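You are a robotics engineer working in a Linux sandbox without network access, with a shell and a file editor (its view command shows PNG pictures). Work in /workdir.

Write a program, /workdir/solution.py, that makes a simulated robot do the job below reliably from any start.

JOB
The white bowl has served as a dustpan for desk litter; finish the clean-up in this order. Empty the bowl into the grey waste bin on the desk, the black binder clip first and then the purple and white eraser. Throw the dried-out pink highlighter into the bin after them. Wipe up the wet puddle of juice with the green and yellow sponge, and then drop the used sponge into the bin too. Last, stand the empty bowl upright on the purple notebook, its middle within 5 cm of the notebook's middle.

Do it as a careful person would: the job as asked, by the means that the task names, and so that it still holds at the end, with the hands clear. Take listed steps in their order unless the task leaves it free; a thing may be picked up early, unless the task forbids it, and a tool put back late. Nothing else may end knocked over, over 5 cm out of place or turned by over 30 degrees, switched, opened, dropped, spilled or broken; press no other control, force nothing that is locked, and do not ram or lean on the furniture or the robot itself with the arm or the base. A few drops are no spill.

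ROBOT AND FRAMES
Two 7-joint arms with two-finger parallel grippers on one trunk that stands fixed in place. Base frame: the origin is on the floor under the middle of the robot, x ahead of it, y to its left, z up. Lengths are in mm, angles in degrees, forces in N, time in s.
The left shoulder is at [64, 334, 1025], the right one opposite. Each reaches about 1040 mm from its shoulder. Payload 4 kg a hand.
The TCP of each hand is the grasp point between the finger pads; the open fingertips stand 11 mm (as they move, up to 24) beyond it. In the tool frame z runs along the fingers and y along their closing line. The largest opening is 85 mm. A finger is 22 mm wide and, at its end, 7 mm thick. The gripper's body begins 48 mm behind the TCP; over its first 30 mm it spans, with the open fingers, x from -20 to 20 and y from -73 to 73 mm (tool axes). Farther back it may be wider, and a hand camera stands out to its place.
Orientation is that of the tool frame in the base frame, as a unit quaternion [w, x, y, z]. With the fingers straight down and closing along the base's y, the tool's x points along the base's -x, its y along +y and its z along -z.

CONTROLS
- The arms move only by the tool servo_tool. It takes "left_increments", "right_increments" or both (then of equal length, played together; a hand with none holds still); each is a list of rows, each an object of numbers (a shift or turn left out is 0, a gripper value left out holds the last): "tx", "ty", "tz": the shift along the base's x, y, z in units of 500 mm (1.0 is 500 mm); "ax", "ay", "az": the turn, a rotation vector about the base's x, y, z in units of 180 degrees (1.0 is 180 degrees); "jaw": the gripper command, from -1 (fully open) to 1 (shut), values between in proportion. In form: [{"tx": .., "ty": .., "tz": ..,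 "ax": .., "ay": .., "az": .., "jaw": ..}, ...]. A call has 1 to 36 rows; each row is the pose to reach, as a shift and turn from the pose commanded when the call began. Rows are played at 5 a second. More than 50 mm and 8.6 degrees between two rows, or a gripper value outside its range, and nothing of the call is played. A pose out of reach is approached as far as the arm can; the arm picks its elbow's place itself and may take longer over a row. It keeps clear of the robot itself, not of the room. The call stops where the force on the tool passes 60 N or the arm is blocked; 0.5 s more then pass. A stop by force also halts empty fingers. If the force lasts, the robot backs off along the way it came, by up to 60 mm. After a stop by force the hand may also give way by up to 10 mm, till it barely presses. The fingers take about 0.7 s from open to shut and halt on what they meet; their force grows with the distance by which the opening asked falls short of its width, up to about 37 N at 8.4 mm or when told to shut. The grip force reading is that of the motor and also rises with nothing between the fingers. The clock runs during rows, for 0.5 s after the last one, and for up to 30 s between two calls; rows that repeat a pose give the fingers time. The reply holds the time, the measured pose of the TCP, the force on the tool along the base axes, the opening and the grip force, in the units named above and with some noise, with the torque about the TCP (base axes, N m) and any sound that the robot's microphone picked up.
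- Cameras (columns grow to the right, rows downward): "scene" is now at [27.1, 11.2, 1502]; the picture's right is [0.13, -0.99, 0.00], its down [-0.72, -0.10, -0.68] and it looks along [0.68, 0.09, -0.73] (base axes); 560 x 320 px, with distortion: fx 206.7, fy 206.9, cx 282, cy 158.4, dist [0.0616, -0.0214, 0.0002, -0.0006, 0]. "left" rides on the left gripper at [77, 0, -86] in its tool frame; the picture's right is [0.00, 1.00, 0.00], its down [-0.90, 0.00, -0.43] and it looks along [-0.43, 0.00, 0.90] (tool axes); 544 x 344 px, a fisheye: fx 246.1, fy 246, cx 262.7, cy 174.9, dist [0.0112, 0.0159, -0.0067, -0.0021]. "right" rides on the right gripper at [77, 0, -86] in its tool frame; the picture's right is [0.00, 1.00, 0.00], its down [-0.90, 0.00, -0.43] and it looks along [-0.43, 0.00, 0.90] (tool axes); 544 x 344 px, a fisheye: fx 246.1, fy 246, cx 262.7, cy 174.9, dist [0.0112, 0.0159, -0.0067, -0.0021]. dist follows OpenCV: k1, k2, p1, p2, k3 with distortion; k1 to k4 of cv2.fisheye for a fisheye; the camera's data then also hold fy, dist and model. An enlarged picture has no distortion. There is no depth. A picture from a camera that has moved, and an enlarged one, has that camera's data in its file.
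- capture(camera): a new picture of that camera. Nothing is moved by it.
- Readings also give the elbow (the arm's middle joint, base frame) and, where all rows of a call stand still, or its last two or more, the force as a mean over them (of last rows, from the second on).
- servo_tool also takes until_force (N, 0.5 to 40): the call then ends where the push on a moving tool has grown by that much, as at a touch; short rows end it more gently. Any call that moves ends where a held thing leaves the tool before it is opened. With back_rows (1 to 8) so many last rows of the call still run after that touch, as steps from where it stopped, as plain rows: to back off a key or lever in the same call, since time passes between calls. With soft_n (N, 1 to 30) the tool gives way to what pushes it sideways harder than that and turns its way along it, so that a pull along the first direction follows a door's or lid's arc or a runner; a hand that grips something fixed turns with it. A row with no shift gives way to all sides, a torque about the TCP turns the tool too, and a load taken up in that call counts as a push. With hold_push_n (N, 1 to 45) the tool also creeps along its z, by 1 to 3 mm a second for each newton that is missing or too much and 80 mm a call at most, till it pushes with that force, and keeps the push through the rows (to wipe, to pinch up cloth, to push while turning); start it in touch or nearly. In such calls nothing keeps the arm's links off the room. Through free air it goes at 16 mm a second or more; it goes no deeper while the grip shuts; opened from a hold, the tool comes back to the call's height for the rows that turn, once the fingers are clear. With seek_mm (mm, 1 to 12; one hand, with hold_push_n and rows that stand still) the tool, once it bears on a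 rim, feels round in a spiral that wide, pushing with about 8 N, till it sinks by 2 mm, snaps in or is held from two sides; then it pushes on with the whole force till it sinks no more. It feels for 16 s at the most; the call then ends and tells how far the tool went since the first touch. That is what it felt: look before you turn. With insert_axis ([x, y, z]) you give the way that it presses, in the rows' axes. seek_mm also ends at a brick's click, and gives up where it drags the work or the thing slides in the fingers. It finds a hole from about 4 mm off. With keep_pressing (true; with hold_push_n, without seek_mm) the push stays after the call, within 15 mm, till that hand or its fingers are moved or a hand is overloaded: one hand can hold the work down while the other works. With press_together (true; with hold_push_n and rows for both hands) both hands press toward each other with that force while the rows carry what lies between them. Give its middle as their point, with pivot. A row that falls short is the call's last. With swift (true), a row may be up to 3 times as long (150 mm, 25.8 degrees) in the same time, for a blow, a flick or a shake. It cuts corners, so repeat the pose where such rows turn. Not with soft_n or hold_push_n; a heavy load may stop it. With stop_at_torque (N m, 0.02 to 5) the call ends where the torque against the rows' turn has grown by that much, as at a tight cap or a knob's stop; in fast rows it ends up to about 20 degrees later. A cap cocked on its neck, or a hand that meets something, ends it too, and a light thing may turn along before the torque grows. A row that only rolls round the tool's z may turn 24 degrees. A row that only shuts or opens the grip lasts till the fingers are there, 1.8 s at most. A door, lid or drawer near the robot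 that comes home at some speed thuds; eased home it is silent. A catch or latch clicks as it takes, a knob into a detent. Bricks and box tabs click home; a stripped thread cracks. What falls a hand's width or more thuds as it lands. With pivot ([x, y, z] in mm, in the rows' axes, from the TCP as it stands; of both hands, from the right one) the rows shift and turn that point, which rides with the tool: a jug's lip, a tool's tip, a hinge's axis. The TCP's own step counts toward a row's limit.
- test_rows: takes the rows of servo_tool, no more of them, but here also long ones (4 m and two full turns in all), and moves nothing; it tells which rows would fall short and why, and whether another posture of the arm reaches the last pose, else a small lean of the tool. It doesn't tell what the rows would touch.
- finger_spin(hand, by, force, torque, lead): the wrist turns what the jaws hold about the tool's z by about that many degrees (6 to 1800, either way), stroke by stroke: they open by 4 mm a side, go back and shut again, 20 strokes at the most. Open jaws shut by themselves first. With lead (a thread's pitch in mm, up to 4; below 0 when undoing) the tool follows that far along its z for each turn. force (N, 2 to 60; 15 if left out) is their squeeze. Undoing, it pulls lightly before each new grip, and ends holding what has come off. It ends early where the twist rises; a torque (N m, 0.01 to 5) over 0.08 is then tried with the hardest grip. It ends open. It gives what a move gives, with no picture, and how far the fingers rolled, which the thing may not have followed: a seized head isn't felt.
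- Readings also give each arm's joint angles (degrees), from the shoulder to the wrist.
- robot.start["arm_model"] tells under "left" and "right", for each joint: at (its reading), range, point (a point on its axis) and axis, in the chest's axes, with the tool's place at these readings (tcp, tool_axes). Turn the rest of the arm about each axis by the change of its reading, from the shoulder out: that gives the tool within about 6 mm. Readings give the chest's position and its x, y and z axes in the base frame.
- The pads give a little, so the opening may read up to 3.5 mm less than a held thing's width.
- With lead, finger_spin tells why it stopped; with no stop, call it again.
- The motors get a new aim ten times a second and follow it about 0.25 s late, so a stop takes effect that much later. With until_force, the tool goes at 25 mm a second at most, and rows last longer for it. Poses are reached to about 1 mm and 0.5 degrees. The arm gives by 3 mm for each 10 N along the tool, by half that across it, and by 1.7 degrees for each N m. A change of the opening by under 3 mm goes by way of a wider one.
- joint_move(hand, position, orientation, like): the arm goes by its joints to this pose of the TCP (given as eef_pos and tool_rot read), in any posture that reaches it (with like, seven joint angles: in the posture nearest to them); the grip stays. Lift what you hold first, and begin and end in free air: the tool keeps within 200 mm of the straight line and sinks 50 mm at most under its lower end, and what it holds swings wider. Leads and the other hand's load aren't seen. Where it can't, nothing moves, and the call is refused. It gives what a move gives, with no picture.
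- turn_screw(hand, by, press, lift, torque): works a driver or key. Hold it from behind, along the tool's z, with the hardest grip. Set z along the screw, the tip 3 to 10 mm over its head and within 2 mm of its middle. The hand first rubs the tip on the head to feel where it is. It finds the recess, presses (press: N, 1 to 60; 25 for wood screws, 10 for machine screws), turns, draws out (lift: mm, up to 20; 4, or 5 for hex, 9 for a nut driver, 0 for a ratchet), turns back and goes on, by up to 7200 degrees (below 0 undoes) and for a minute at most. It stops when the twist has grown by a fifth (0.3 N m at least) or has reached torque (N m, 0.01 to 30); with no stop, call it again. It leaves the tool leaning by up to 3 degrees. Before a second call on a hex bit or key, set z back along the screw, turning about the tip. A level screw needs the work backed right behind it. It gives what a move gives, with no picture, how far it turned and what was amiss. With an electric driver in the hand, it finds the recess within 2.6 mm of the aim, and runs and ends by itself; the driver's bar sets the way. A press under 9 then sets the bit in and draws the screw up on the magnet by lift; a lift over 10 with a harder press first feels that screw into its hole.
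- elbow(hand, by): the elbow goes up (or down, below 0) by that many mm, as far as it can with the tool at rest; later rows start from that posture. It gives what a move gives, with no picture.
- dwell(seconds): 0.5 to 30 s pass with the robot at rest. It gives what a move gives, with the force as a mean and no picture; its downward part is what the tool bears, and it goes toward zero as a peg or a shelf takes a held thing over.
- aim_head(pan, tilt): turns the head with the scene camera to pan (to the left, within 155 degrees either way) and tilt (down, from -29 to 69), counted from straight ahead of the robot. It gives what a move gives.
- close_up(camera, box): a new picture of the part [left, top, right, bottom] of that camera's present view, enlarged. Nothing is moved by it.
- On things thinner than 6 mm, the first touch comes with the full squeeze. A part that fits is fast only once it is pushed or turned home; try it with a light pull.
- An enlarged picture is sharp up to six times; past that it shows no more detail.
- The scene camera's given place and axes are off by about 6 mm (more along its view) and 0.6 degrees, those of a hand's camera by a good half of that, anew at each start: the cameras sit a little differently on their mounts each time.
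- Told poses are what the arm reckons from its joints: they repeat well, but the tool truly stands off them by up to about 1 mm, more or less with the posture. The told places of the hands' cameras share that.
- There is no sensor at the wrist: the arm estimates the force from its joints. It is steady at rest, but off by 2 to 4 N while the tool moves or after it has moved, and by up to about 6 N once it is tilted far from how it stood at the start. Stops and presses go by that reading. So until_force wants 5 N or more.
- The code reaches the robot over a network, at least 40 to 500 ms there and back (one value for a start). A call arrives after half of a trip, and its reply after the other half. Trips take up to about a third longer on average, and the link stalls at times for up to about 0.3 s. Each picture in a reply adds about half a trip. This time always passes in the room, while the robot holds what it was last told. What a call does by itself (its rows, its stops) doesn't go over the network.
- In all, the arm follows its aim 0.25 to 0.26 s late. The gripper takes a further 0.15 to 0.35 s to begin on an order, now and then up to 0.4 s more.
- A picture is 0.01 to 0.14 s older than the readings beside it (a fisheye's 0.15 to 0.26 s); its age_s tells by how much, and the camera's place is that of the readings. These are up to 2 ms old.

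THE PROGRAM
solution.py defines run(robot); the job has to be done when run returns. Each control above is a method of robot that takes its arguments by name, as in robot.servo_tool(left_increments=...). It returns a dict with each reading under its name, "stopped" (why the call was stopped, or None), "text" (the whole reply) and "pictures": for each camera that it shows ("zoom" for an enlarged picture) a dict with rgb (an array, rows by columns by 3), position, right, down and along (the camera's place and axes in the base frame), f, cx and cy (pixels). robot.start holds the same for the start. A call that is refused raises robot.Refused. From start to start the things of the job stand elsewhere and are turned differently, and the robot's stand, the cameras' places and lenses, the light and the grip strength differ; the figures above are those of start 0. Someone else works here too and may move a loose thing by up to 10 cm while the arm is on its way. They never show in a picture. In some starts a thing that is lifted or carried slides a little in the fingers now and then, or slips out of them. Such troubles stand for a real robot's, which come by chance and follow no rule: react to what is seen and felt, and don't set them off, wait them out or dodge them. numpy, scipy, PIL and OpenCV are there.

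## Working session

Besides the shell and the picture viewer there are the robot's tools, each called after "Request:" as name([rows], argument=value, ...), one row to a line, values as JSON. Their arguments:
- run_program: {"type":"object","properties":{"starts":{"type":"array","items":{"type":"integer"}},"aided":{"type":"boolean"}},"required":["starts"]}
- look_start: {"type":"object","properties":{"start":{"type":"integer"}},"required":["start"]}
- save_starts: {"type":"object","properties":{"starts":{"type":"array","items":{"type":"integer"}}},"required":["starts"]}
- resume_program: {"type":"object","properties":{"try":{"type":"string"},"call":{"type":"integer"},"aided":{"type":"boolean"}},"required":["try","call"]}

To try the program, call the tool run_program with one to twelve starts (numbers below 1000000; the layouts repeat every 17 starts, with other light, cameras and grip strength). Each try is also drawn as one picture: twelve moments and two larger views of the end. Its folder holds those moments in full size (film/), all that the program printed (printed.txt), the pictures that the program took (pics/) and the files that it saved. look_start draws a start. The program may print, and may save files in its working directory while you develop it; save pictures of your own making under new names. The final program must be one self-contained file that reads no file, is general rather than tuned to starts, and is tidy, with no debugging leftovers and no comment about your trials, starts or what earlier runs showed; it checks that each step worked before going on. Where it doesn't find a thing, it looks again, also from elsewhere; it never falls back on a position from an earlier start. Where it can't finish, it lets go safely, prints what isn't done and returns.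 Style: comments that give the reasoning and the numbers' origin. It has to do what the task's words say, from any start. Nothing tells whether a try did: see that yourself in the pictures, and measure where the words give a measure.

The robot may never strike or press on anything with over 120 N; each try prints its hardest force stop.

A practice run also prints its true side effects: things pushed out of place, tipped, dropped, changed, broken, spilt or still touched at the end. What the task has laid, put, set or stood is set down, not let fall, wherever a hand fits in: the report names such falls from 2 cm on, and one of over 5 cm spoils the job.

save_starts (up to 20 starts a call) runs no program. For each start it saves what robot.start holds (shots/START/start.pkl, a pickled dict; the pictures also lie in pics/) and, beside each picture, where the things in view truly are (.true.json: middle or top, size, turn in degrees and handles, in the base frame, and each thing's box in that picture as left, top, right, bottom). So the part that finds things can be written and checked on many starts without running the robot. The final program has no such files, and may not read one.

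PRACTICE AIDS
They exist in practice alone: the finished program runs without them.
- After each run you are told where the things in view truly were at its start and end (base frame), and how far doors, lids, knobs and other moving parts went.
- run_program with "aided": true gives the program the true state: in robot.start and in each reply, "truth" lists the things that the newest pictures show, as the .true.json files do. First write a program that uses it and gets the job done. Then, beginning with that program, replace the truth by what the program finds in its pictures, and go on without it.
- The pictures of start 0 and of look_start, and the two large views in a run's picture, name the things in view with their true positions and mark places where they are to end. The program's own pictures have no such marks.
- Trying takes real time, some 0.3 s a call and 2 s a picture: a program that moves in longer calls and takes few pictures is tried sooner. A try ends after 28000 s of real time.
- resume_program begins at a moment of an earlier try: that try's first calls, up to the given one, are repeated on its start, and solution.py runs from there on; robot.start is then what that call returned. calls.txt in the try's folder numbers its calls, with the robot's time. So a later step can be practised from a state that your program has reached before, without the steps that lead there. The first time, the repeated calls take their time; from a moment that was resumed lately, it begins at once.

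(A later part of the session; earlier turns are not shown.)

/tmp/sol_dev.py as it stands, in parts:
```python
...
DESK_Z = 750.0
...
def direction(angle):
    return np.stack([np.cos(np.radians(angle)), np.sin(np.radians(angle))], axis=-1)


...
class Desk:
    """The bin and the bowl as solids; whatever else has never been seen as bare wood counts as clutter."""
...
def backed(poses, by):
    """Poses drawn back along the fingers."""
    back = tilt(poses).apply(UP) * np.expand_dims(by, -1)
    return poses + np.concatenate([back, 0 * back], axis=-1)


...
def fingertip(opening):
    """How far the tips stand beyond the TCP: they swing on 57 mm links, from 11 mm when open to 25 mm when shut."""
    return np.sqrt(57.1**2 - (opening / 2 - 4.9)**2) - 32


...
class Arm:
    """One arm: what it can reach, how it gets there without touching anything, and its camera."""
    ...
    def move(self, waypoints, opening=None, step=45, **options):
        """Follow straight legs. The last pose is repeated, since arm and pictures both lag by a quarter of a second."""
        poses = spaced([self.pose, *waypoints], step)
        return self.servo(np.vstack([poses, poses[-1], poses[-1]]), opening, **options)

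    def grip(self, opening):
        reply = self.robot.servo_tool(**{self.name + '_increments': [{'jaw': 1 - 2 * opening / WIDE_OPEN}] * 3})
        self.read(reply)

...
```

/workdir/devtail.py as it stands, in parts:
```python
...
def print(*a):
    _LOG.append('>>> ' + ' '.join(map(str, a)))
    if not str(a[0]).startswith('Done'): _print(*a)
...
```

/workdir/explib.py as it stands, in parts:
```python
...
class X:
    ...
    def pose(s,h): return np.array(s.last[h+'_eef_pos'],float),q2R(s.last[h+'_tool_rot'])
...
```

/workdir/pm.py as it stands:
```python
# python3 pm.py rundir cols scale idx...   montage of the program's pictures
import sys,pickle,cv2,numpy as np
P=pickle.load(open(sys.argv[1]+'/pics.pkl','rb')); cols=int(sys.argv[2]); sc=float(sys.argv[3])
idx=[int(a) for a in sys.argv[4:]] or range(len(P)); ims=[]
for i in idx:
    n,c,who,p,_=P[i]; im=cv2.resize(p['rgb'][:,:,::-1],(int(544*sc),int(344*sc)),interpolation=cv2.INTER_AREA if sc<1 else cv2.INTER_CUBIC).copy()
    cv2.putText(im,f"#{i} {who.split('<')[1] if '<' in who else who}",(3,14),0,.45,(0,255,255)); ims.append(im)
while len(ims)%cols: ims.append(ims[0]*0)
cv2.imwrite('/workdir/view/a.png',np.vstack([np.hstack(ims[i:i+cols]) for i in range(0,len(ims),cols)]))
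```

```bash
cd /workdir && cat src/30_desk.py devtail.py lg.py; ls runs/026_start327 runs/026_start327/film; tail -30 runs/026_start327/printed.txt
```

```text
# ---------------------------------------------------------------- what stands where

def beyond(wall, centre, points):
    """How far points lie outside a convex round body on the desk (negative: inside)."""
    along = np.diff(wall, axis=0)
    normals = np.c_[along[:, 1], -along[:, 0]] / np.linalg.norm(along, axis=1, keepdims=True)
    section = np.stack([distance(points, centre), points[..., 2] - DESK_Z], axis=-1)
    return (section @ normals.T - (wall[:-1] * normals).sum(axis=1)).max(axis=-1)


class Desk:
    """The bin and the bowl as solids; whatever else has never been seen as bare wood counts as clutter."""

    CELL = 4.0

    def __init__(self):
        self.bin = self.bowl = None
        self.bare = np.zeros([len(np.arange(*WORK_AREA[k:k + 2], self.CELL)) for k in (0, 2)], bool)
        self.clutter_distance = np.full(self.bare.shape, 100.0)

    def cells(self, points):
        index = np.round((points[..., :2] - WORK_AREA[::2]) / self.CELL).astype(int)
        return tuple(np.moveaxis(np.clip(index, 0, np.array(self.bare.shape) - 1), -1, 0))

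    def note_bare(self, picture):
        view = TopView(picture, WORK_AREA, DESK_Z, self.CELL)
        view.seen &= distance(view.points, picture.position) < 1.2 * (picture.position[2] - DESK_Z)     # flat views err
        flat = (is_wood(view.colour) | is_juice(view.colour)) & view.seen
        self.bare |= ndimage.binary_opening(flat, iterations=3)       # specks of wood colour are no desk
        self.bare &= ~((is_green(view.colour) | is_pink(view.colour) & (view.light > -0.55)) & view.seen)

    def map_clutter(self, without=None):
        """Work out the distances to the clutter, leaving out the (blob, size) that is to be gripped."""
        spots = np.moveaxis(np.indices(self.bare.shape), 0, -1) * self.CELL + WORK_AREA[::2]
        clutter = ~self.bare & np.maximum.accumulate(self.bare, axis=0)     # before the desk's edge is only air
        if self.bowl is not None:
            clutter &= distance(spots, self.bowl) > BOWL_RADIUS + 20        # it hides a little of the desk round it
        if without:
            blob, size = without
            local = (spots - blob.centre) @ np.column_stack([direction(blob.angle), direction(blob.angle + 90)])
            clutter &= (abs(local) > np.array(size[:2]) / 2 + 16).any(axis=-1)
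        clutter = ndimage.binary_opening(clutter)
        self.clutter_distance = self.CELL * (ndimage.distance_transform_edt(~clutter) - ndimage.distance_transform_edt(clutter))

    def in_bowl(self, point):
        return self.bowl is not None and distance(point, self.bowl) < BOWL_RADIUS - 12

    def share_bare(self, point, radius):
        return self.bare[self.cells(circle(point, radius, DESK_Z))].mean()

    def holds(self, point):
        """Whether something seen at this point lies in the bowl or on the desk, rather than in the clutter or on the floor."""
        return self.in_bowl(point) or distance(point, self.bin) > BIN_FOOT_RADIUS and self.share_bare(point, 60) > 0.3

    def gaps(self, points, radii, mind_bowl=True):
        """For sets of spheres, the least gap to (what is below, the bowl's outside, the bin, the clutter).

        The first sphere of a set is at the TCP. If it is over the bowl or the bin, their hollows count, not their outsides.
        """
        height = points[..., 2] - DESK_Z
        below, bowl = height, np.full(height.shape, np.inf)
        if self.bowl is not None and mind_bowl:
            over = distance(points[..., :1, :], self.bowl) < BOWL_RADIUS
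            below = np.where(over, np.maximum(height - BOWL_HEIGHT, -beyond(BOWL_INSIDE, self.bowl, points)), height)
            bowl = np.where(over, np.inf, beyond(BOWL_OUTSIDE, self.bowl, points))
        waste_bin = np.where(distance(points[..., :1, :], self.bin) < BIN_FOOT_RADIUS,
                             np.maximum(height - BIN_HEIGHT, -beyond(BIN_INSIDE, self.bin, points)),
                             beyond(BIN_OUTSIDE, self.bin, points))
        clutter = np.maximum(self.clutter_distance[self.cells(points)], height - CLUTTER_HEIGHT)
        return (np.stack([below, bowl, waste_bin, clutter], axis=-1) - radii[..., None]).min(axis=-2)



# ================================================================ development only
import pickle as _pickle, traceback as _tb, time as _time
SIDES = _SIDES if '_SIDES' in globals() else range(-90, 91, 30)
_LOG = []
_PICS = []
def _f(a):
    return '[' + ' '.join('%.0f' % x if abs(x) > 20 else '%.1f' % x for x in np.ravel(a)) + ']'
class _Proxy:
    def __init__(s, r):
        s.r = r; s.start = r.start; s.Refused = r.Refused; s.n = 0; s.clock = 0; s.T = {}; s.last = r.start
    def __getattr__(s, k):
        fn = getattr(s.r, k)
        def call(**kw):
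            r = fn(**kw); s.n += 1
            for t in r.get('truth', []): s.T[t['name']] = t
            who = '<'.join(f.name for f in _tb.extract_stack()[-2:-8:-1] if f.name not in ('attempt', 'run', '_run', '<genexpr>', '<module>', '_call'))
            if k == 'capture':
                _PICS.append((s.n, kw['camera'], who, r['pictures'][kw['camera']], {a: b for a, b in s.last.items() if a not in ('pictures', 'arm_model')}))
                _LOG.append('%3d pic#%d %s %s' % (s.n, len(_PICS) - 1, kw['camera'], who))
            else:
                s.clock = r.get('clock', s.clock); s.last = r
                h = kw.get('hand') or ('left' if 'left_increments' in kw else 'right')
                extra = [l for l in r['text'].split('\n') if not l.startswith(('left_', 'right_', 'chest', 'head', 'clock', 'left joints', 'right joints'))]
                _LOG.append('%3d t%.0f %s %s n%d %s pos%s w%.1f f%.0f F%s q%s e%s %s' % (s.n, s.clock, h[0], who, len(kw.get(h + '_increments', [])), {a: b for a, b in kw.items() if 'incr' not in a and a != 'hand'} or '',
                    _f(r[h + '_eef_pos']), r[h + '_gripper_width'], r[h + '_finger_force'], _f(r[h + '_contact_force']), _f(r[h + '_joint angles']), _f(r[h + '_elbow']), (' | '.join(extra))[:300]))
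            return r
        return call
def _spy(cls, name, show):
    old = getattr(cls, name)
    def _call(self, *a, **k):
        r = old(self, *a, **k)
        try: _LOG.append('      %s: %s' % (name, show(self, r, *a, **k)))
        except Exception as e: _LOG.append('      %s: log error %r' % (name, e))
        return r
    setattr(cls, name, _call)
def _blob(b): return None if b is None else '%s a%.0f %s' % (_f(b.centre), b.angle, '' if b.length is None else '%.0fx%.0f' % (b.length, b.width))
_spy(Job, 'locate', lambda s, r, t, *a: '%s %s' % (t.name, _blob(r)))
_spy(Job, 'update', lambda s, r, *a: 'bin %s bowl %s' % (_f(s.desk.bin), None if s.desk.bowl is None else _f(s.desk.bowl)))
_spy(Job, 'best_grasp', lambda s, r, arm, p, c, t: None if r is None else '%s gaps %s' % (_f(r), _f(np.min([arm.gaps(backed(r, b)[None], t.opening, t is not BOWL)[0] for b in (0, 30, 65, 100)], axis=0))))
_spy(Job, 'plan_release', lambda s, r: '%s depth %d gaps %s' % (_f(r[0]), r[1], _f(np.min([s.right.gaps((r[0] - (0, 0, d, 0, 0, 0))[None], 85)[0] for d in range(0, r[1] + 1, 10)], axis=0))))
_spy(Job, 'in_bin', lambda s, r, t, p: '%s %s' % (t.name, r))
_spy(Job, 'check_puddle', lambda s, r, t: 'wet %.0f' % (len(s.wet) * 2.25))
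_spy(Job, 'plan_lanes', lambda s, r: None if r is None else ' '.join(map(_f, r)))
_spy(Job, 'survey', lambda s, r: 'err %s scene %s book %s wet %d' % (_f(s.right.mount_error), _f(s.scene_error), _blob(s.notebook), len(s.wet) * 2.25))
_spy(Arm, 'route', lambda s, r, g: '%s gaps %s' % (' '.join(map(_f, r)), _f(s.gaps(spaced([s.pose, *r], 20), max(s.opening, 40)).min(axis=0))))
_run, _print = run, print
def print(*a):
    _LOG.append('>>> ' + ' '.join(map(str, a)))
    if not str(a[0]).startswith('Done'): _print(*a)
def run(robot):
    p = _Proxy(robot); t = _time.process_time()
    try:
        _run(p)
    except Exception:
        _LOG.append(_tb.format_exc()); _print(_tb.format_exc()[-700:])
    _print('steps done', sum(l.startswith('>>> Done') for l in _LOG), 'clock', p.clock, 'cpu %.0f' % (_time.process_time() - t))
    open('log.txt', 'w').write('\n'.join(_LOG) + '\n'); _pickle.dump(_PICS, open('pics.pkl', 'wb'))
# compact log: python3 lg.py rundir from_pattern to_pattern
import sys,re
L=open(sys.argv[1]+'/log.txt').read().split('\n'); a=sys.argv[2] if len(sys.argv)>2 else ''; b=sys.argv[3] if len(sys.argv)>3 else '~~~'
on=False
for l in L:
    if not on and a in l: on=True
    if on:
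        if 'update:' in l and '-u' not in sys.argv or 'scene<' in l or ('route:' in l and '-r' not in sys.argv): continue
        l=l.replace('servo<move<','').replace('<pick_up','').replace('right picture<','').replace('right hand out of reach, approached as far as the arm can: row 1','')
        if '-q' not in sys.argv: l=re.sub(r' q\[[^]]*\]','',l)
        print(l.strip()[:230])
        if b in l: break
runs/026_start327:
calls.txt
film
film.png
log.txt
pics
pics.pkl
printed.txt
solution.py

runs/026_start327/film:
00_0s.png
01_24s.png
02_43s.png
03_63s.png
04_83s.png
05_108s.png
06_129s.png
07_158s.png
08_184s.png
09_217s.png
10_251s.png
11_292s.png
Trying again: the left arm was stopped on its way
Giving up: the bowl is nowhere to be seen. Not done: stand the bowl on the notebook.
steps done 6 clock 291.9 cpu 16
```

```bash
cd /workdir && tail -60 runs/026_start327/log.txt | cut -c1-400
```

```text
109 pic#42 right picture<look_at<look_into_bin<landed_in_bin<throw_away
      update: bin [576 148] bowl [576 -120]
      in_bin: sponge True
>>> Done: drop the sponge into the bin
      route: [300 -620 1150 -140 0.0 0.0] gaps [383 315 113 323]
110 t243 r servo<move<go<pick_up n19  pos[300 -620 1150] w85.1 f0 F[0.3 -1.3 2.0] q[1.1 13.5 68 80 -12.6 95 106] e[164 -337 1433] 
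      route: [553 -80 1078 120 -7.0 12.1] gaps [247 253 53 255]
111 t247 l servo<move<go<look_at<views n14  pos[554 -80 1077] w85.1 f0 F[-1.8 0.5 0.2] q[40 38 6.5 48 -10.0 82 25] e[263 169 1356] 
112 pic#43 left picture<look_at<views<first<search
      update: bin [576 148] bowl [576 -120]
      locate: bowl [576 -119] a0 
      best_grasp: [506 -100 811 75 -19.3 5.2] gaps [30 inf 90 80]
      route: [473 -92 905 75 -19.3 5.2] gaps [127 62 54 99]
113 t250 l servo<move<go<approach<pick_up n10  pos[473 -92 905] w36.0 f0 F[-0.9 -0.8 0.5] q[56 35 6.0 89 12.8 40 45] e[200 136 1371] 
114 pic#44 scene scene<watch<approach<pick_up
      update: bin [576 148] bowl [576 -119]
115 pic#45 left picture<approach<pick_up
      update: bin [576 148] bowl [578 -119]
      locate: bowl [578 -119] a0 
      best_grasp: [508 -100 811 75 -19.3 5.2] gaps [30 inf 88 77]
116 t257 l servo<move<pick_up n13 {'until_force': 8.0} pos[508 -99 810] w36.0 f0 F[-0.6 -0.5 0.3] q[52 46 5.5 88 13.4 31 45] e[249 94 1317] 
117 t259 l grip<pick_up n3  pos[508 -100 810] w10.9 f38 F[1.0 0.3 -0.8] q[52 46 5.2 87 13.2 31 46] e[251 94 1317] 
118 t261 l servo<move<pick_up n5  pos[507 -100 871] w10.9 f38 F[-0.8 -1.4 -3.3] q[52 40 4.4 85 13.3 38 47] e[233 118 1345] 
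119 pic#46 scene scene<watch<hold_over_notebook<stand_bowl
      update: bin [576 148] bowl None
120 pic#47 left picture<hold_over_notebook<stand_bowl
      route: [507 -100 1135 75 -19.5 5.4] [580 552 1135 315 -4.3 6.3] [579 452 874 315 14.1 14.1] gaps [63 inf 11.5 100]
121 t264 l servo<move<go<hold_over_notebook<stand_bowl n20  pos[507 -99 1113] w0.0 f29 F[-1.7 0.7 2.0] q[51 30 2.7 59 10.4 74 55] e[195 172 1391] heard: thud | stopped in row 7 (left hand): the held thing left the tool; the commanded pose is now the measured one
>>> Trying again: the left arm was stopped on its way
      route: [300 -620 1150 -140 0.0 0.0] gaps [389 inf 500 329]
122 t266 r servo<move<go<pick_up n3  pos[300 -620 1150] w85.1 f0 F[-0.2 -0.7 1.5] q[1.2 13.5 68 80 -12.5 95 105] e[164 -337 1433] 
      route: [476 -63 1079 105 -7.0 12.1] gaps [302 inf 76 242]
123 t269 l servo<move<go<look_at<views n8  pos[475 -62 1073] w85.1 f0 F[-1.0 -0.3 0.2] q[42 27 2.9 68 -6.6 72 37] e[203 207 1401] 
124 pic#48 left picture<look_at<views<first<search
      update: bin [576 148] bowl None
      locate: bowl None
125 pic#49 scene scene<watch<views<first<search
      update: bin [576 148] bowl None
      locate: bowl None
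      route: [433 409 1079 195 -14.0 0.0] gaps [307 inf 41 247]
126 t274 l servo<move<go<look_at<views n16  pos[433 409 1078] w85.1 f0 F[0.5 0.3 -0.1] q[13.9 -0.6 29 103 -3.8 64 1.5] e[60 336 1446] 
127 pic#50 left picture<look_at<views<first<search
      update: bin [578 141] bowl None
      locate: bowl None
      route: [631 352 1079 285 -0.0 -14.0] gaps [312 inf 60 252]
128 t279 l servo<move<go<look_at<views n16  pos[631 352 1078] w85.1 f0 F[-1.9 -0.5 -1.0] q[22 41 44 49 -13.3 95 -94] e[322 230 1339] 
129 pic#51 left picture<look_at<views<first<search
      update: bin [578 141] bowl None
      locate: bowl None
      route: [453 -141 1079 195 -14.0 0.0] gaps [312 inf 42 252]
130 t284 l servo<move<go<look_at<views n16  pos[453 -141 1079] w85.1 f0 F[-0.5 0.3 -0.1] q[64 38 21 50 -2.3 85 -64] e[177 99 1356] 
131 pic#52 left picture<look_at<views<first<search
      update: bin [578 141] bowl None
      locate: bowl None
>>> Giving up: the bowl is nowhere to be seen. Not done: stand the bowl on the notebook.
      route: [300 -620 1150 -140 0.0 0.0] gaps [389 inf 496 329]
132 t286 r servo<move<go<clear_hands n3  pos[300 -620 1150] w85.1 f0 F[0.5 -0.7 2.7] q[1.2 13.4 68 80 -12.5 95 105] e[164 -337 1433] 
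      route: [380 400 1170 60 0.0 0.0] gaps [317 inf 67 257]
133 t291 l servo<move<go<clear_hands n20  pos[380 400 1170] w85.1 f0 F[-0.2 -1.5 -1.5] q[14.7 1.5 28 82 -0.7 96 134] e[75 332 1445] 
134 t292 l servo<move<go<clear_hands n1  pos[380 400 1170] w85.1 f0 F[0.0 -1.8 -1.6] q[14.7 1.5 28 82 -0.6 96 134] e[75 332 1445] 
```

View /workdir/runs/026_start327/film.png

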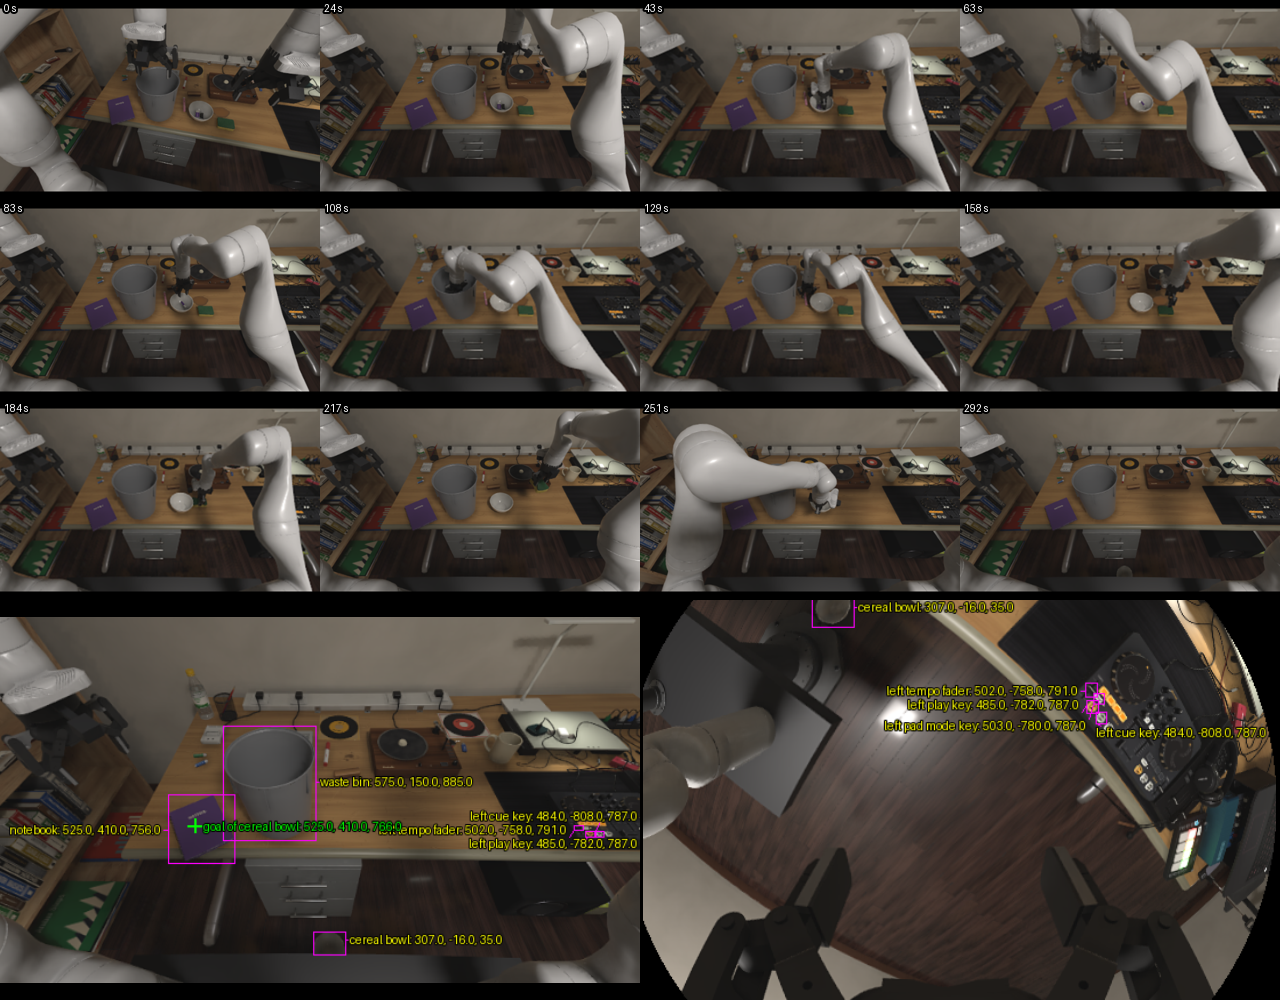

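```bash
cd /workdir && grep -l "stand_bowl" runs/*/log.txt | wc -l; for f in runs/*/log.txt; do grep -H "left the tool" $f | sed -E 's/ q\[[^]]*\]//; s/ e\[[^]]*\]//' | cut -c1-260; done; cat runs/026_start327/calls.txt | tail -22 | cut -c1-200
```

```text
65
runs/011_start205/log.txt:100 t206 r servo<move<go<pick_up n3  pos[300 -620 1150] w84.8 f0 F[-0.5 -0.4 -0.1] stopped in row 1 (left hand): the held thing left the tool; the commanded pose is now the measured one
runs/014_start229/log.txt: 37 t69 r servo<move<pick_up n6  pos[462 -176 886] w0.0 f17 F[-0.2 0.6 -0.2] stopped in row 6 (right hand): the held thing left the tool; the commanded pose is now the measured one
runs/014_start233/log.txt: 59 t115 r servo<move<pick_up n6  pos[657 -96 878] w0.0 f32 F[0.2 -0.6 1.1] stopped in row 6 (right hand): the held thing left the tool; the commanded pose is now the measured one
runs/016_start256/log.txt: 23 t42 r servo<move<shed<pick_up n20  pos[498 -348 818] w0.0 f25 F[-2.2 -2.9 -2.5] stopped in row 9 (right hand): the held thing left the tool; the commanded pose is now the measured one
runs/016_start257/log.txt: 22 t40 r servo<move<shed<pick_up n20  pos[471 -241 817] w0.0 f13 F[-0.5 -0.3 -0.8] stopped in row 8 (right hand): the held thing left the tool; the commanded pose is now the measured one
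runs/017_start310/log.txt: 22 t42 r servo<move<shed<pick_up n20  pos[576 -114 817] w0.0 f12 F[-0.8 1.5 1.6] stopped in row 20 (right hand): the held thing left the tool; the commanded pose is now the measured one
runs/018_start314/log.txt: 72 t136 r servo<move<pick_up n6  pos[662 -106 878] w0.0 f34 F[-2.8 0.2 2.7] stopped in row 6 (right hand): the held thing left the tool; the commanded pose is now the measured one
runs/018_start317/log.txt: 51 t99 r servo<move<pick_up n6  pos[634 -22 878] w0.0 f28 F[-0.9 -0.9 -0.1] stopped in row 6 (right hand): the held thing left the tool; the commanded pose is now the measured one
runs/026_start327/log.txt:121 t264 l servo<move<go<hold_over_notebook<stand_bowl n20  pos[507 -99 1113] w0.0 f29 F[-1.7 0.7 2.0] heard: thud | stopped in row 7 (left hand): the held thing left the tool; the commanded pose is now the measured one
runs/026_start332/log.txt: 57 t134 r servo<move<pick_up n6  pos[651 -129 879] w0.0 f24 F[-0.3 -1.0 -0.5] stopped in row 6 (right hand): the held thing left the tool; the commanded pose is now the measured one
113 250.2 s servo_tool
114 250.6 s capture
115 251.1 s capture
116 256.6 s servo_tool
117 259.3 s servo_tool
118 261.2 s servo_tool
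119 261.4 s capture
120 261.9 s capture
121 264.1 s servo_tool
122 265.5 s servo_tool
123 268.7 s servo_tool
124 269.0 s capture
125 269.7 s capture
126 274.1 s servo_tool
127 274.4 s capture
128 278.9 s servo_tool
129 279.2 s capture
130 283.7 s servo_tool
131 284.0 s capture
132 285.8 s servo_tool
133 290.9 s servo_tool
134 291.9 s servo_tool
```

```bash
cd /workdir && for f in runs/0{17,18,26}*/log.txt; do echo -n "$(dirname $f | cut -c6-) "; grep -E "^ *[0-9]+ t[0-9]+ l (grip<pick_up|servo<move<pick_up n5|servo<move<go<hold_over|servo<move<stand_bowl)" $f | sed -E 's/.* pos\[[^ ]* [^ ]* ([^]]*)\] (w[^ ]*) (f[^ ]*) F\[[^ ]* [^ ]* ([^]]*)\].*/z\1 \2 \3 F\4 |/' | tr '\n' ' '; echo; done | cut -c1-200; python3 pm.py runs/026_start327 2 1 45 47; cp view/a.png view/b.png
```

```text
017_start300 z810 w11.5 f40 F-0.4 | z870 w11.5 f40 F-4.4 | z1136 w11.5 f40 F-4.6 | z874 w11.5 f40 F-4.3 | z822 w11.5 f40 F-2.4 | z916 w36.0 f0 F-1.1 | 
017_start301 z810 w12.1 f21 F1.2 | z870 w12.1 f21 F-0.8 | z1092 w12.1 f21 F-0.9 | z873 w10.9 f21 F-2.2 | z829 w10.9 f21 F0.9 | z923 w36.3 f0 F0.9 | 
017_start302 z810 w10.5 f34 F0.8 | z872 w10.5 f34 F-3.5 | z1134 w10.5 f34 F-3.5 | z873 w10.5 f34 F-3.5 | z821 w10.5 f33 F-1.6 | z915 w36.0 f0 F-0.1 | 
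017_start303 
017_start304 z810 w10.9 f29 F-0.2 | z872 w10.9 f29 F-3.7 | z1134 w10.9 f29 F-1.4 | z873 w10.9 f29 F-3.7 | z822 w10.9 f28 F-2.7 | z916 w36.4 f0 F0.6 | 
017_start305 z810 w11.2 f41 F-0.8 | z870 w11.2 f41 F-4.4 | z1005 w11.2 f41 F-5.2 | z874 w11.2 f41 F-4.3 | z823 w11.2 f41 F-2.1 | z917 w36.7 f0 F-1.3 | 
017_start306 z810 w12.0 f38 F-1.0 | z872 w22.5 f37 F-4.1 | z1135 w20.8 f37 F-5.6 | z873 w20.8 f37 F-4.2 | z828 w12.0 f38 F-3.3 | z922 w36.3 f0 F0.1 | 
017_start307 z810 w12.0 f25 F0.3 | z871 w12.0 f24 F-2.0 | z1134 w12.0 f25 F-3.2 | z874 w12.0 f25 F-3.4 | z825 w12.0 f25 F-1.0 | z919 w36.4 f0 F-0.4 | 
017_start308 z809 w11.5 f32 F-2.3 | z871 w11.5 f32 F-5.4 | z1091 w11.5 f32 F-4.6 | z874 w11.5 f31 F-4.5 | z822 w11.5 f32 F-2.4 | z916 w36.0 f0 F-1.6 | 
017_start309 z810 w11.8 f34 F-0.8 | z871 w11.8 f34 F-2.6 | z1135 w11.8 f34 F-2.8 | z874 w11.8 f34 F-2.8 | z820 w11.8 f33 F-2.3 | z914 w36.3 f0 F-1.0 | 
017_start310 z810 w11.5 f22 F1.0 | z870 w12.1 f22 F-3.2 | z1135 w12.1 f22 F-2.2 | z1061 w12.1 f22 F-1.1 | z874 w10.8 f22 F-3.3 | z825 w10.8 f22 F-3.1 | z918 w36.3 f0 F-0.2 | 
017_start311 z809 w11.2 f43 F-1.8 | z872 w11.2 f43 F-4.8 | z1091 w11.2 f43 F-4.0 | z874 w11.2 f43 F-4.6 | z821 w11.2 f43 F-3.0 | z916 w35.6 f0 F-1.8 | 
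018_start303 z811 w10.8 f42 F0.5 | z871 w10.8 f42 F-3.5 | z1135 w10.8 f42 F-3.2 | z873 w10.8 f42 F-2.8 | z823 w10.8 f42 F-2.1 | z917 w36.0 f0 F-1.0 | 
018_start312 z810 w11.5 f44 F0.2 | z872 w11.5 f44 F-3.4 | z1134 w11.5 f44 F-3.5 | z874 w11.5 f43 F-3.8 | z823 w11.5 f44 F-3.2 | z916 w36.0 f0 F-1.9 | 
018_start313 z810 w11.8 f30 F1.0 | z871 w11.8 f31 F-2.9 | z1135 w11.8 f30 F-2.1 | z874 w11.8 f31 F-1.4 | z822 w11.8 f31 F-0.2 | z916 w36.3 f0 F1.7 | 
018_start314 z811 w12.0 f44 F1.6 | z870 w12.0 f44 F-1.8 | z1136 w12.0 f44 F-1.7 | z873 w12.0 f44 F-3.1 | z822 w12.0 f44 F1.1 | z916 w36.5 f0 F2.0 | 
018_start315 z810 w10.9 f38 F-0.3 | z870 w10.9 f38 F-4.7 | z1136 w10.9 f38 F-5.8 | z1098 w10.9 f38 F-3.8 | z873 w10.9 f38 F-3.7 | z822 w10.9 f38 F-4.1 | z915 w35.8 f0 F-1.7 | 
018_start316 z810 w11.8 f38 F0.8 | z871 w11.8 f38 F-4.0 | z1134 w11.8 f38 F-3.9 | z875 w11.8 f38 F-3.2 | z823 w11.8 f38 F-2.1 | z917 w35.7 f0 F-1.9 | 
018_start317 z810 w11.9 f35 F0.9 | z871 w11.9 f35 F-1.6 | z1135 w11.9 f35 F-2.2 | z873 w11.9 f35 F-1.3 | z821 w11.9 f34 F-0.5 | z915 w36.4 f0 F0.7 | 
018_start318 z811 w10.4 f34 F2.2 | z870 w10.4 f34 F-2.9 | z1092 w10.1 f34 F-2.5 | z874 w10.1 f34 F-3.3 | z826 w10.1 f34 F-0.7 | z920 w35.6 f0 F-0.4 | 
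018_start319 z810 w12.0 f44 F-1.3 | z872 w12.0 f44 F-4.6 | z1135 w12.0 f44 F-6.0 | z872 w12.0 f44 F-4.7 | z821 w12.0 f44 F-2.3 | z914 w36.0 f0 F-2.4 | 
018_start320 z810 w11.7 f24 F2.0 | z870 w11.7 f24 F-1.9 | z1092 w11.7 f24 F-2.2 | z873 w11.7 f24 F-2.2 | z822 w11.7 f24 F-1.6 | z916 w36.1 f0 F0.9 | 
018_start321 z811 w11.2 f30 F2.9 | z869 w11.2 f30 F-2.6 | z1135 w11.2 f30 F-2.9 | z874 w11.2 f30 F-2.9 | z824 w11.2 f30 F-1.4 | z919 w35.5 f0 F-0.7 | 
018_start322 z810 w11.5 f41 F-0.3 | z871 w11.5 f41 F-4.1 | z1135 w11.5 f40 F-5.9 | z874 w11.5 f41 F-3.7 | z873 w11.5 f41 F-4.0 | z822 w11.5 f41 F-4.3 | z916 w35.5 f0 F-3.1 | 
026_start323 z811 w11.7 f40 F1.2 | z870 w11.7 f41 F-5.8 | z1098 w11.7 f41 F-4.5 | z873 w11.7 f41 F-3.5 | z824 w11.7 f40 F-1.9 | z918 w36.1 f0 F-0.4 | 
026_start324 z811 w12.0 f37 F0.2 | z871 w12.0 f36 F-3.2 | z1135 w10.0 f36 F-4.8 | z872 w10.4 f37 F-4.8 | z826 w10.0 f36 F-2.7 | z921 w36.8 f0 F-1.6 | 
026_start325 z810 w10.3 f27 F0.7 | z870 w10.3 f28 F-2.8 | z1092 w10.3 f28 F-1.2 | z873 w10.3 f28 F-3.7 | z823 w10.3 f27 F-0.2 | z916 w36.1 f0 F-0.2 | 
026_start326 z811 w12.0 f32 F-1.8 | z870 w12.0 f31 F-4.8 | z1136 w12.0 f32 F-1.5 | z874 w12.0 f31 F-2.4 | z822 w12.0 f32 F0.8 | z915 w36.4 f0 F0.6 | 
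026_start327 z810 w10.9 f38 F-0.8 | z871 w10.9 f38 F-3.3 | z1113 w0.0 f29 F2.0 | 
026_start328 z810 w10.4 f39 F-0.4 | z871 w10.4 f39 F-3.2 | z1092 w10.4 f39 F-1.0 | z873 w10.4 f38 F-2.6 | z823 w10.4 f38 F0.0 | z917 w35.6 f0 F-0.5 | 
026_start329 z810 w11.5 f24 F0.6 | z870 w11.5 f23 F-3.9 | z1135 w11.5 f24 F-3.9 | z874 w10.8 f24 F-3.0 | z824 w10.8 f24 F-2.0 | z917 w36.4 f0 F-1.1 | 
026_start330 z810 w12.0 f45 F-1.7 | z871 w12.0 f45 F-4.7 | z1135 w12.0 f45 F-4.9 | z874 w12.0 f45 F-4.4 | z822 w12.0 f45 F-4.5 | z916 w36.5 f0 F0.1 | 
026_start331 z811 w12.0 f21 F-0.1 | z870 w11.5 f21 F-3.4 | z1135 w10.1 f21 F-3.4 | z874 w10.1 f21 F-2.3 | z829 w10.1 f21 F-2.7 | z923 w35.6 f0 F-0.2 | 
026_start332 z810 w10.7 f32 F-1.0 | z870 w10.7 f32 F-1.0 | z1135 w10.4 f33 F-5.0 | z1061 w10.4 f33 F-1.6 | z873 w10.4 f33 F-2.1 | z828 w9.9 f33 F-2.5 | z921 w35.7 f0 F-0.1 | 
026_start333 z810 w12.0 f41 F-0.1 | z872 w12.0 f41 F-3.0 | z1135 w12.0 f41 F-2.5 | z873 w12.0 f41 F-2.8 | z821 w12.0 f41 F-1.1 | z915 w36.5 f0 F-0.2 | 
026_start334 z811 w12.0 f28 F-1.6 | z870 w12.0 f28 F-3.3 | z1135 w12.0 f28 F-4.6 | z874 w12.0 f28 F-3.2 | z824 w12.0 f27 F-1.5 | z918 w36.4 f0 F-0.6 | 
```

View /workdir/view/b.png

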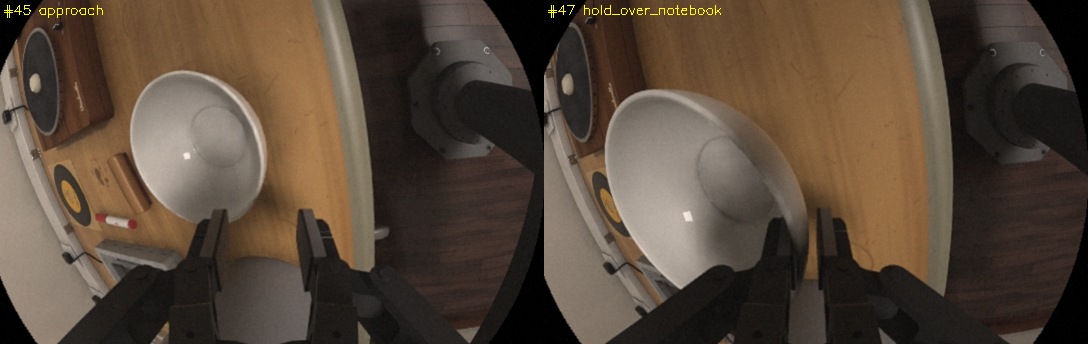

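```bash
cd /workdir && cat > solution.py <<'EOF'
def run(robot):
    rows=[{'tz':0.088*k} for k in range(1,7)]+[{'tz':0.528}]*2
    r=robot.servo_tool(left_increments=rows)
    print(r['stopped'], r['left_eef_pos'], r['left_gripper_width'], r['left_finger_force'])
    robot.dwell(seconds=2)
EOF
```

```text
(no output)
```

Request:
resume_program(try="026_start327", call=120)

```text
start 327: the program ran to its end; ended at 267 s after 2 calls; force stops 0; side effects: bowl tipped; bowl is still touched; bowl was dropped, not set down; picture: runs/027_start327/film.png
truly, at the start (base frame, mm): binder clip middle [570.0, -121.0, 766.0], turned 0.0 degrees; waste bin middle [575.0, 150.0, 885.0], turned -90.0 degrees; eraser middle [575.0, -108.0, 770.0], turned -1.0 degrees; highlighter middle [649.0, -17.0, 758.0], turned -174.0 degrees; sponge middle [534.0, -275.0, 766.0]; cereal bowl middle [575.0, -120.0, 784.0], turned -90.0 degrees; notebook middle [525.0, 410.0, 756.0], turned -58.0 degrees
truly, at the end (base frame, mm): waste bin middle [575.0, 150.0, 885.0], turned -90.0 degrees; cereal bowl middle [177.0, -37.0, 116.0], turned -105.0 degrees; notebook middle [525.0, 410.0, 756.0], turned -58.0 degrees; velvet record brush middle [760.0, -80.0, 763.0], turned -80.0 degrees; left tempo fader middle [502.0, -758.0, 791.0], slid to 18.0 (shut 0.0, open 36.0); left play key middle [485.0, -782.0, 787.0], slid to -0.0 (shut 0.0, open 2.0); left pad mode key middle [503.0, -780.0, 787.0], slid to -0.0 (shut 0.0, open 2.0); left cue key middle [484.0, -808.0, 787.0], slid to -0.0 (shut 0.0, open 2.0)
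truly, parts that move: platter turns from 0 (shut) to 360 (open) degrees: -0 at the start, -0 to -0 on the way, -0 at the end; tape recorder lid turns from 0 (shut) to 100 (open) degrees: -0 at the start, -0 to -0 on the way, -0 at the end; record player start key slides from 0 (shut) to 2 (open) mm: -0 at the start, -0 to -0 on the way, -0 at the end; record player volume knob turns from -140 (shut) to 140 (open) degrees: -140 at the start, -140 to -140 on the way, -140 at the end; top desk drawers desk drawer slides from 0 (shut) to 385 (open) mm: 0 at the start, 0 to 0 on the way, 0 at the end; tonearm turns from 14 (shut) to -2 (open) degrees: 13.9 at the start, 13.9 to 13.9 on the way, 13.9 at the end; tonearm swivel turns from 0 (shut) to 48 (open) degrees: 0 at the start, 0 to 0 on the way, 0 at the end; left tempo fader slides from 0 (shut) to 36 (open) mm: 18 at the start, 18 to 18 on the way, 18 at the end
stopped in row 7 (left hand): the held thing left the tool; the commanded pose is now the measured one [507.0, -99.6, 1112.7] 0.0 28.3
```

```bash
cd /workdir && cat > solution.py <<'EOF'
def run(robot):
    rows=[{'tz':0.016*k} for k in range(1,34)]+[{'tz':0.528}]*2
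    r=robot.servo_tool(left_increments=rows)
    print(r['stopped'], r['left_eef_pos'], r['left_gripper_width'], r['left_finger_force'], 'thud' in r['text'])
    robot.capture(camera='left')
    robot.dwell(seconds=2)
EOF
```

```text
(no output)
```

Request:
resume_program(try="026_start327", call=120)

```text
start 327: the program ran to its end; ended at 273 s after 3 calls; force stops 0; side effects: bowl tipped; bowl is still touched; picture: runs/028_start327/film.png
truly, at the start (base frame, mm): binder clip middle [570.0, -121.0, 766.0], turned 0.0 degrees; waste bin middle [575.0, 150.0, 885.0], turned -90.0 degrees; eraser middle [575.0, -108.0, 770.0], turned -1.0 degrees; highlighter middle [649.0, -17.0, 758.0], turned -174.0 degrees; sponge middle [534.0, -275.0, 766.0]; cereal bowl middle [575.0, -120.0, 784.0], turned -90.0 degrees; notebook middle [525.0, 410.0, 756.0], turned -58.0 degrees
truly, at the end (base frame, mm): waste bin middle [575.0, 150.0, 885.0], turned -90.0 degrees; cereal bowl middle [525.0, -106.0, 1044.0], turned -97.0 degrees; notebook middle [525.0, 410.0, 756.0], turned -58.0 degrees; left tempo fader middle [502.0, -758.0, 791.0], slid to 18.0 (shut 0.0, open 36.0); left play key middle [485.0, -782.0, 787.0], slid to -0.0 (shut 0.0, open 2.0); left pad mode key middle [503.0, -780.0, 787.0], slid to -0.0 (shut 0.0, open 2.0); left cue key middle [484.0, -808.0, 787.0], slid to -0.0 (shut 0.0, open 2.0); velvet record brush middle [760.0, -80.0, 763.0], turned -80.0 degrees
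truly, parts that move: speed switch slides from 0 (shut) to 30 (open) mm: 0 at the start, 0 to 0 on the way, 0 at the end; tape record key slides from 0 (shut) to 2 (open) mm: -0 at the start, -0 to -0 on the way, -0 at the end; tape recorder lid turns from 0 (shut) to 100 (open) degrees: -0 at the start, -0 to -0 on the way, -0 at the end; platter turns from 0 (shut) to 360 (open) degrees: -0 at the start, -0 to -0 on the way, -0 at the end; top desk drawers desk drawer slides from 0 (shut) to 385 (open) mm: 0 at the start, 0 to 0 on the way, 0 at the end; record player start key slides from 0 (shut) to 2 (open) mm: -0 at the start, -0 to -0 on the way, -0 at the end; left tempo fader slides from 0 (shut) to 36 (open) mm: 18 at the start, 18 to 18 on the way, 18 at the end; left play key slides from 0 (shut) to 2 (open) mm: -0 at the start, -0 to -0 on the way, -0 at the end
None [508.4, -99.3, 1135.7] 24.4 37.7 False
```

```bash
cd /workdir && cat > mkexp.sh <<'EOF'
#!/bin/bash
# usage: mkexp.sh depth radius lean step
cat src/*.py > solution.py
cat >> solution.py <<EOT

def run(robot):
    desk = Desk(); desk.bin = np.array([576., 148]); arm = Arm(robot, 'left', desk)
    out = direction(165.0); D, R, L, STEP = $1, $2, $3, $4
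    grasp = backed(np.r_[np.array([578., -119]) + R * out, DESK_Z + 68 - D, 75, L * out], fingertip(10))
    arm.move([backed(grasp, 100)])
    arm.move([backed(grasp, 70), grasp], step=10, until_force=8)
    print('miss', np.round(arm.pose - grasp, 1))
    arm.grip(0); print('w', arm.opening); robot.capture(camera='left')
    arm.move([grasp + (0, 0, 60, 0, 0, 0)], step=25); print('w', arm.opening); robot.capture(camera='left')
    print(arm.move([np.r_[grasp[:2], 1135, grasp[3:]]], step=STEP), arm.pose[2], 'w', arm.opening); robot.capture(camera='left')
    for k in range(2):
        print(arm.move([arm.pose + (0, 0, -200, 0, 0, 0), arm.pose], step=STEP), arm.pose[2], 'w', arm.opening); robot.capture(camera='left')
EOT
EOF
chmod +x mkexp.sh; ./mkexp.sh 44 55 29 45
```

```text
(no output)
```

Request:
resume_program(try="026_start327", call=113)

```text
start 327: the program ran to its end; ended at 273 s after 12 calls; force stops 0; side effects: bowl is still touched; picture: runs/029_start327/film.png
truly, at the start (base frame, mm): binder clip middle [570.0, -121.0, 766.0], turned 0.0 degrees; waste bin middle [575.0, 150.0, 885.0], turned -90.0 degrees; eraser middle [575.0, -108.0, 770.0], turned -1.0 degrees; highlighter middle [649.0, -17.0, 758.0], turned -174.0 degrees; sponge middle [534.0, -275.0, 766.0]; cereal bowl middle [575.0, -120.0, 784.0], turned -90.0 degrees; notebook middle [525.0, 410.0, 756.0], turned -58.0 degrees
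truly, at the end (base frame, mm): waste bin middle [575.0, 150.0, 885.0], turned -90.0 degrees; cereal bowl middle [579.0, -118.0, 1118.0], turned -86.0 degrees; notebook middle [525.0, 410.0, 756.0], turned -58.0 degrees; left tempo fader middle [502.0, -758.0, 791.0], slid to 18.0 (shut 0.0, open 36.0); left play key middle [485.0, -782.0, 787.0], slid to -0.0 (shut 0.0, open 2.0); left pad mode key middle [503.0, -780.0, 787.0], slid to -0.0 (shut 0.0, open 2.0); velvet record brush middle [760.0, -80.0, 763.0], turned -80.0 degrees; left cue key middle [484.0, -808.0, 787.0], slid to -0.0 (shut 0.0, open 2.0)
truly, parts that move: platter turns from 0 (shut) to 360 (open) degrees: -0 at the start, -0 to -0 on the way, -0 at the end; tape recorder lid turns from 0 (shut) to 100 (open) degrees: -0 at the start, -0 to -0 on the way, -0 at the end; record player start key slides from 0 (shut) to 2 (open) mm: -0 at the start, -0 to -0 on the way, -0 at the end; record player volume knob turns from -140 (shut) to 140 (open) degrees: -140 at the start, -140 to -140 on the way, -140 at the end; top desk drawers desk drawer slides from 0 (shut) to 385 (open) mm: 0 at the start, 0 to 0 on the way, 0 at the end; tonearm turns from 14 (shut) to -2 (open) degrees: 13.9 at the start, 13.9 to 13.9 on the way, 13.9 at the end; tonearm swivel turns from 0 (shut) to 48 (open) degrees: 0 at the start, 0 to 0 on the way, 0 at the end; left tempo fader slides from 0 (shut) to 36 (open) mm: 18 at the start, 18 to 18 on the way, 18 at the end
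miss [ 0.1  0.1 -0.4  0.1 -0.2 -0.1]
w 12.5
w 12.5
True 1135.0 w 15.2
True 1135.1 w 14.9
True 1135.2 w 14.9
```

```bash
cd /workdir && ls runs/029_start327/pics runs/028_start327/pics; python3 - <<'EOF'
from PIL import Image
import glob
fs=sorted(glob.glob('runs/029_start327/pics/*left.png'))[-5:]+sorted(glob.glob('runs/028_start327/pics/*left.png'))[-1:]
print(fs)
W=Image.new('RGB',(544*3,344*2))
for k,f in enumerate(fs): W.paste(Image.open(f),(544*(k%3),344*(k//3)))
W.save('view/a.png')
EOF
```

```text
runs/028_start327/pics:
151_left.json
151_left.png
153_left.json
153_left.png

runs/029_start327/pics:
147_left.json
147_left.png
149_left.json
149_left.png
152_left.json
152_left.png
154_left.json
154_left.png
156_left.json
156_left.png
['runs/029_start327/pics/147_left.png', 'runs/029_start327/pics/149_left.png', 'runs/029_start327/pics/152_left.png', 'runs/029_start327/pics/154_left.png', 'runs/029_start327/pics/156_left.png', 'runs/028_start327/pics/153_left.png']
```

View /workdir/view/a.png

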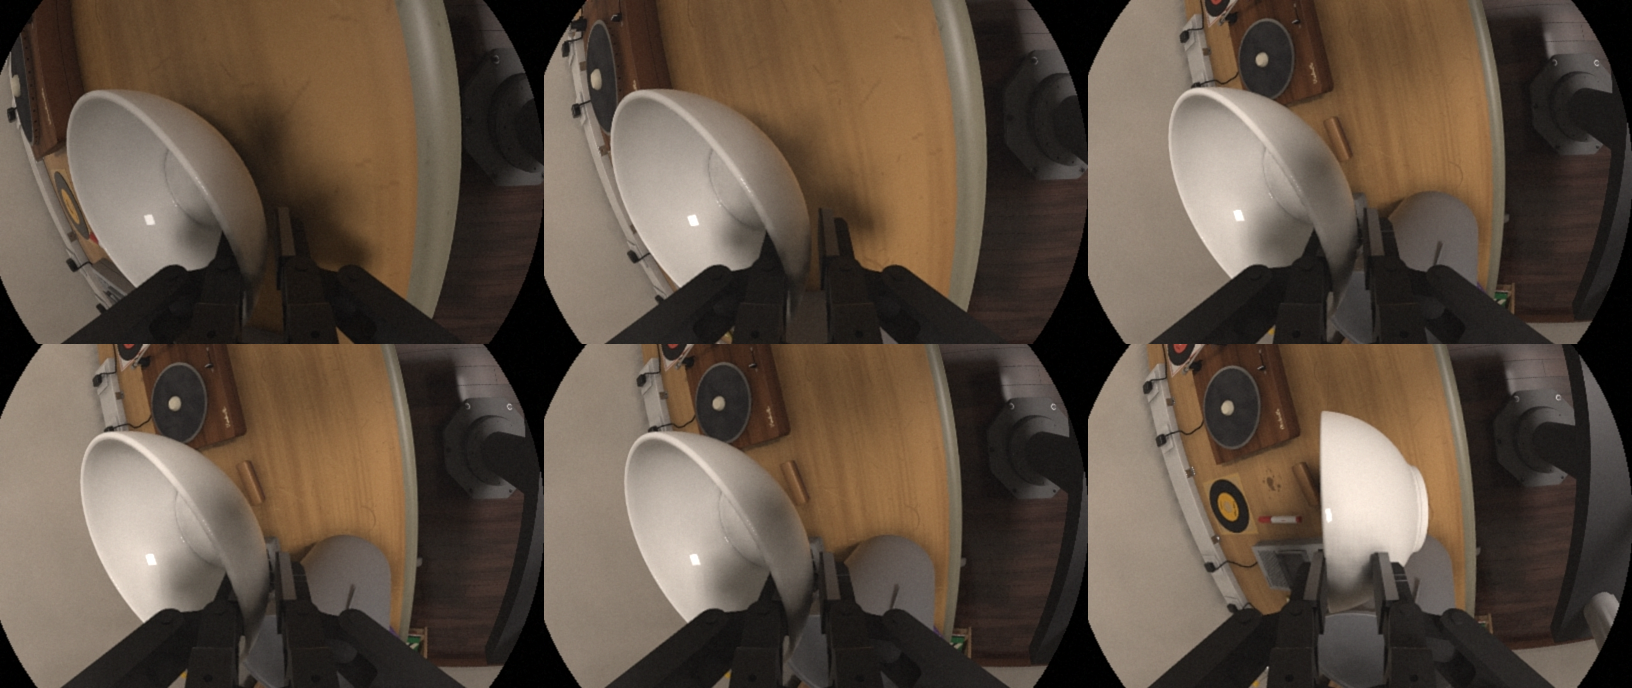

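```bash
cd /workdir && ./mkexp.sh 50 49 33 45
```

```text
(no output)
```

Request:
resume_program(try="026_start327", call=113)

```text
start 327: the program ran to its end; ended at 274 s after 12 calls; force stops 0; side effects: bowl is still touched; picture: runs/030_start327/film.png
truly, at the start (base frame, mm): binder clip middle [570.0, -121.0, 766.0], turned 0.0 degrees; waste bin middle [575.0, 150.0, 885.0], turned -90.0 degrees; eraser middle [575.0, -108.0, 770.0], turned -1.0 degrees; highlighter middle [649.0, -17.0, 758.0], turned -174.0 degrees; sponge middle [534.0, -275.0, 766.0]; cereal bowl middle [575.0, -120.0, 784.0], turned -90.0 degrees; notebook middle [525.0, 410.0, 756.0], turned -58.0 degrees
truly, at the end (base frame, mm): waste bin middle [575.0, 150.0, 885.0], turned -90.0 degrees; cereal bowl middle [577.0, -120.0, 1128.0], turned -89.0 degrees; notebook middle [525.0, 410.0, 756.0], turned -58.0 degrees; left tempo fader middle [502.0, -758.0, 791.0], slid to 18.0 (shut 0.0, open 36.0); left play key middle [485.0, -782.0, 787.0], slid to -0.0 (shut 0.0, open 2.0); velvet record brush middle [760.0, -80.0, 763.0], turned -80.0 degrees; left pad mode key middle [503.0, -780.0, 787.0], slid to -0.0 (shut 0.0, open 2.0); left cue key middle [484.0, -808.0, 787.0], slid to -0.0 (shut 0.0, open 2.0)
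truly, parts that move: tape stop key slides from 0 (shut) to 2 (open) mm: -0 at the start, -0 to -0 on the way, -0 at the end; tape rewind key slides from 0 (shut) to 2 (open) mm: -0 at the start, -0 to -0 on the way, -0 at the end; tape play key slides from 0 (shut) to 2 (open) mm: -0 at the start, -0 to -0 on the way, -0 at the end; speed switch slides from 0 (shut) to 30 (open) mm: 0 at the start, 0 to 0 on the way, 0 at the end; tape record key slides from 0 (shut) to 2 (open) mm: -0 at the start, -0 to -0 on the way, -0 at the end; left tempo fader slides from 0 (shut) to 36 (open) mm: 18 at the start, 18 to 18 on the way, 18 at the end; tape recorder lid turns from 0 (shut) to 100 (open) degrees: -0 at the start, -0 to -0 on the way, -0 at the end; left play key slides from 0 (shut) to 2 (open) mm: -0 at the start, -0 to -0 on the way, -0 at the end
miss [-0.1  0.6  0.4 -0.  -0.3  0.2]
w 15.2
w 16.5
True 1134.4 w 16.5
True 1134.2 w 16.5
True 1133.9 w 16.5
```

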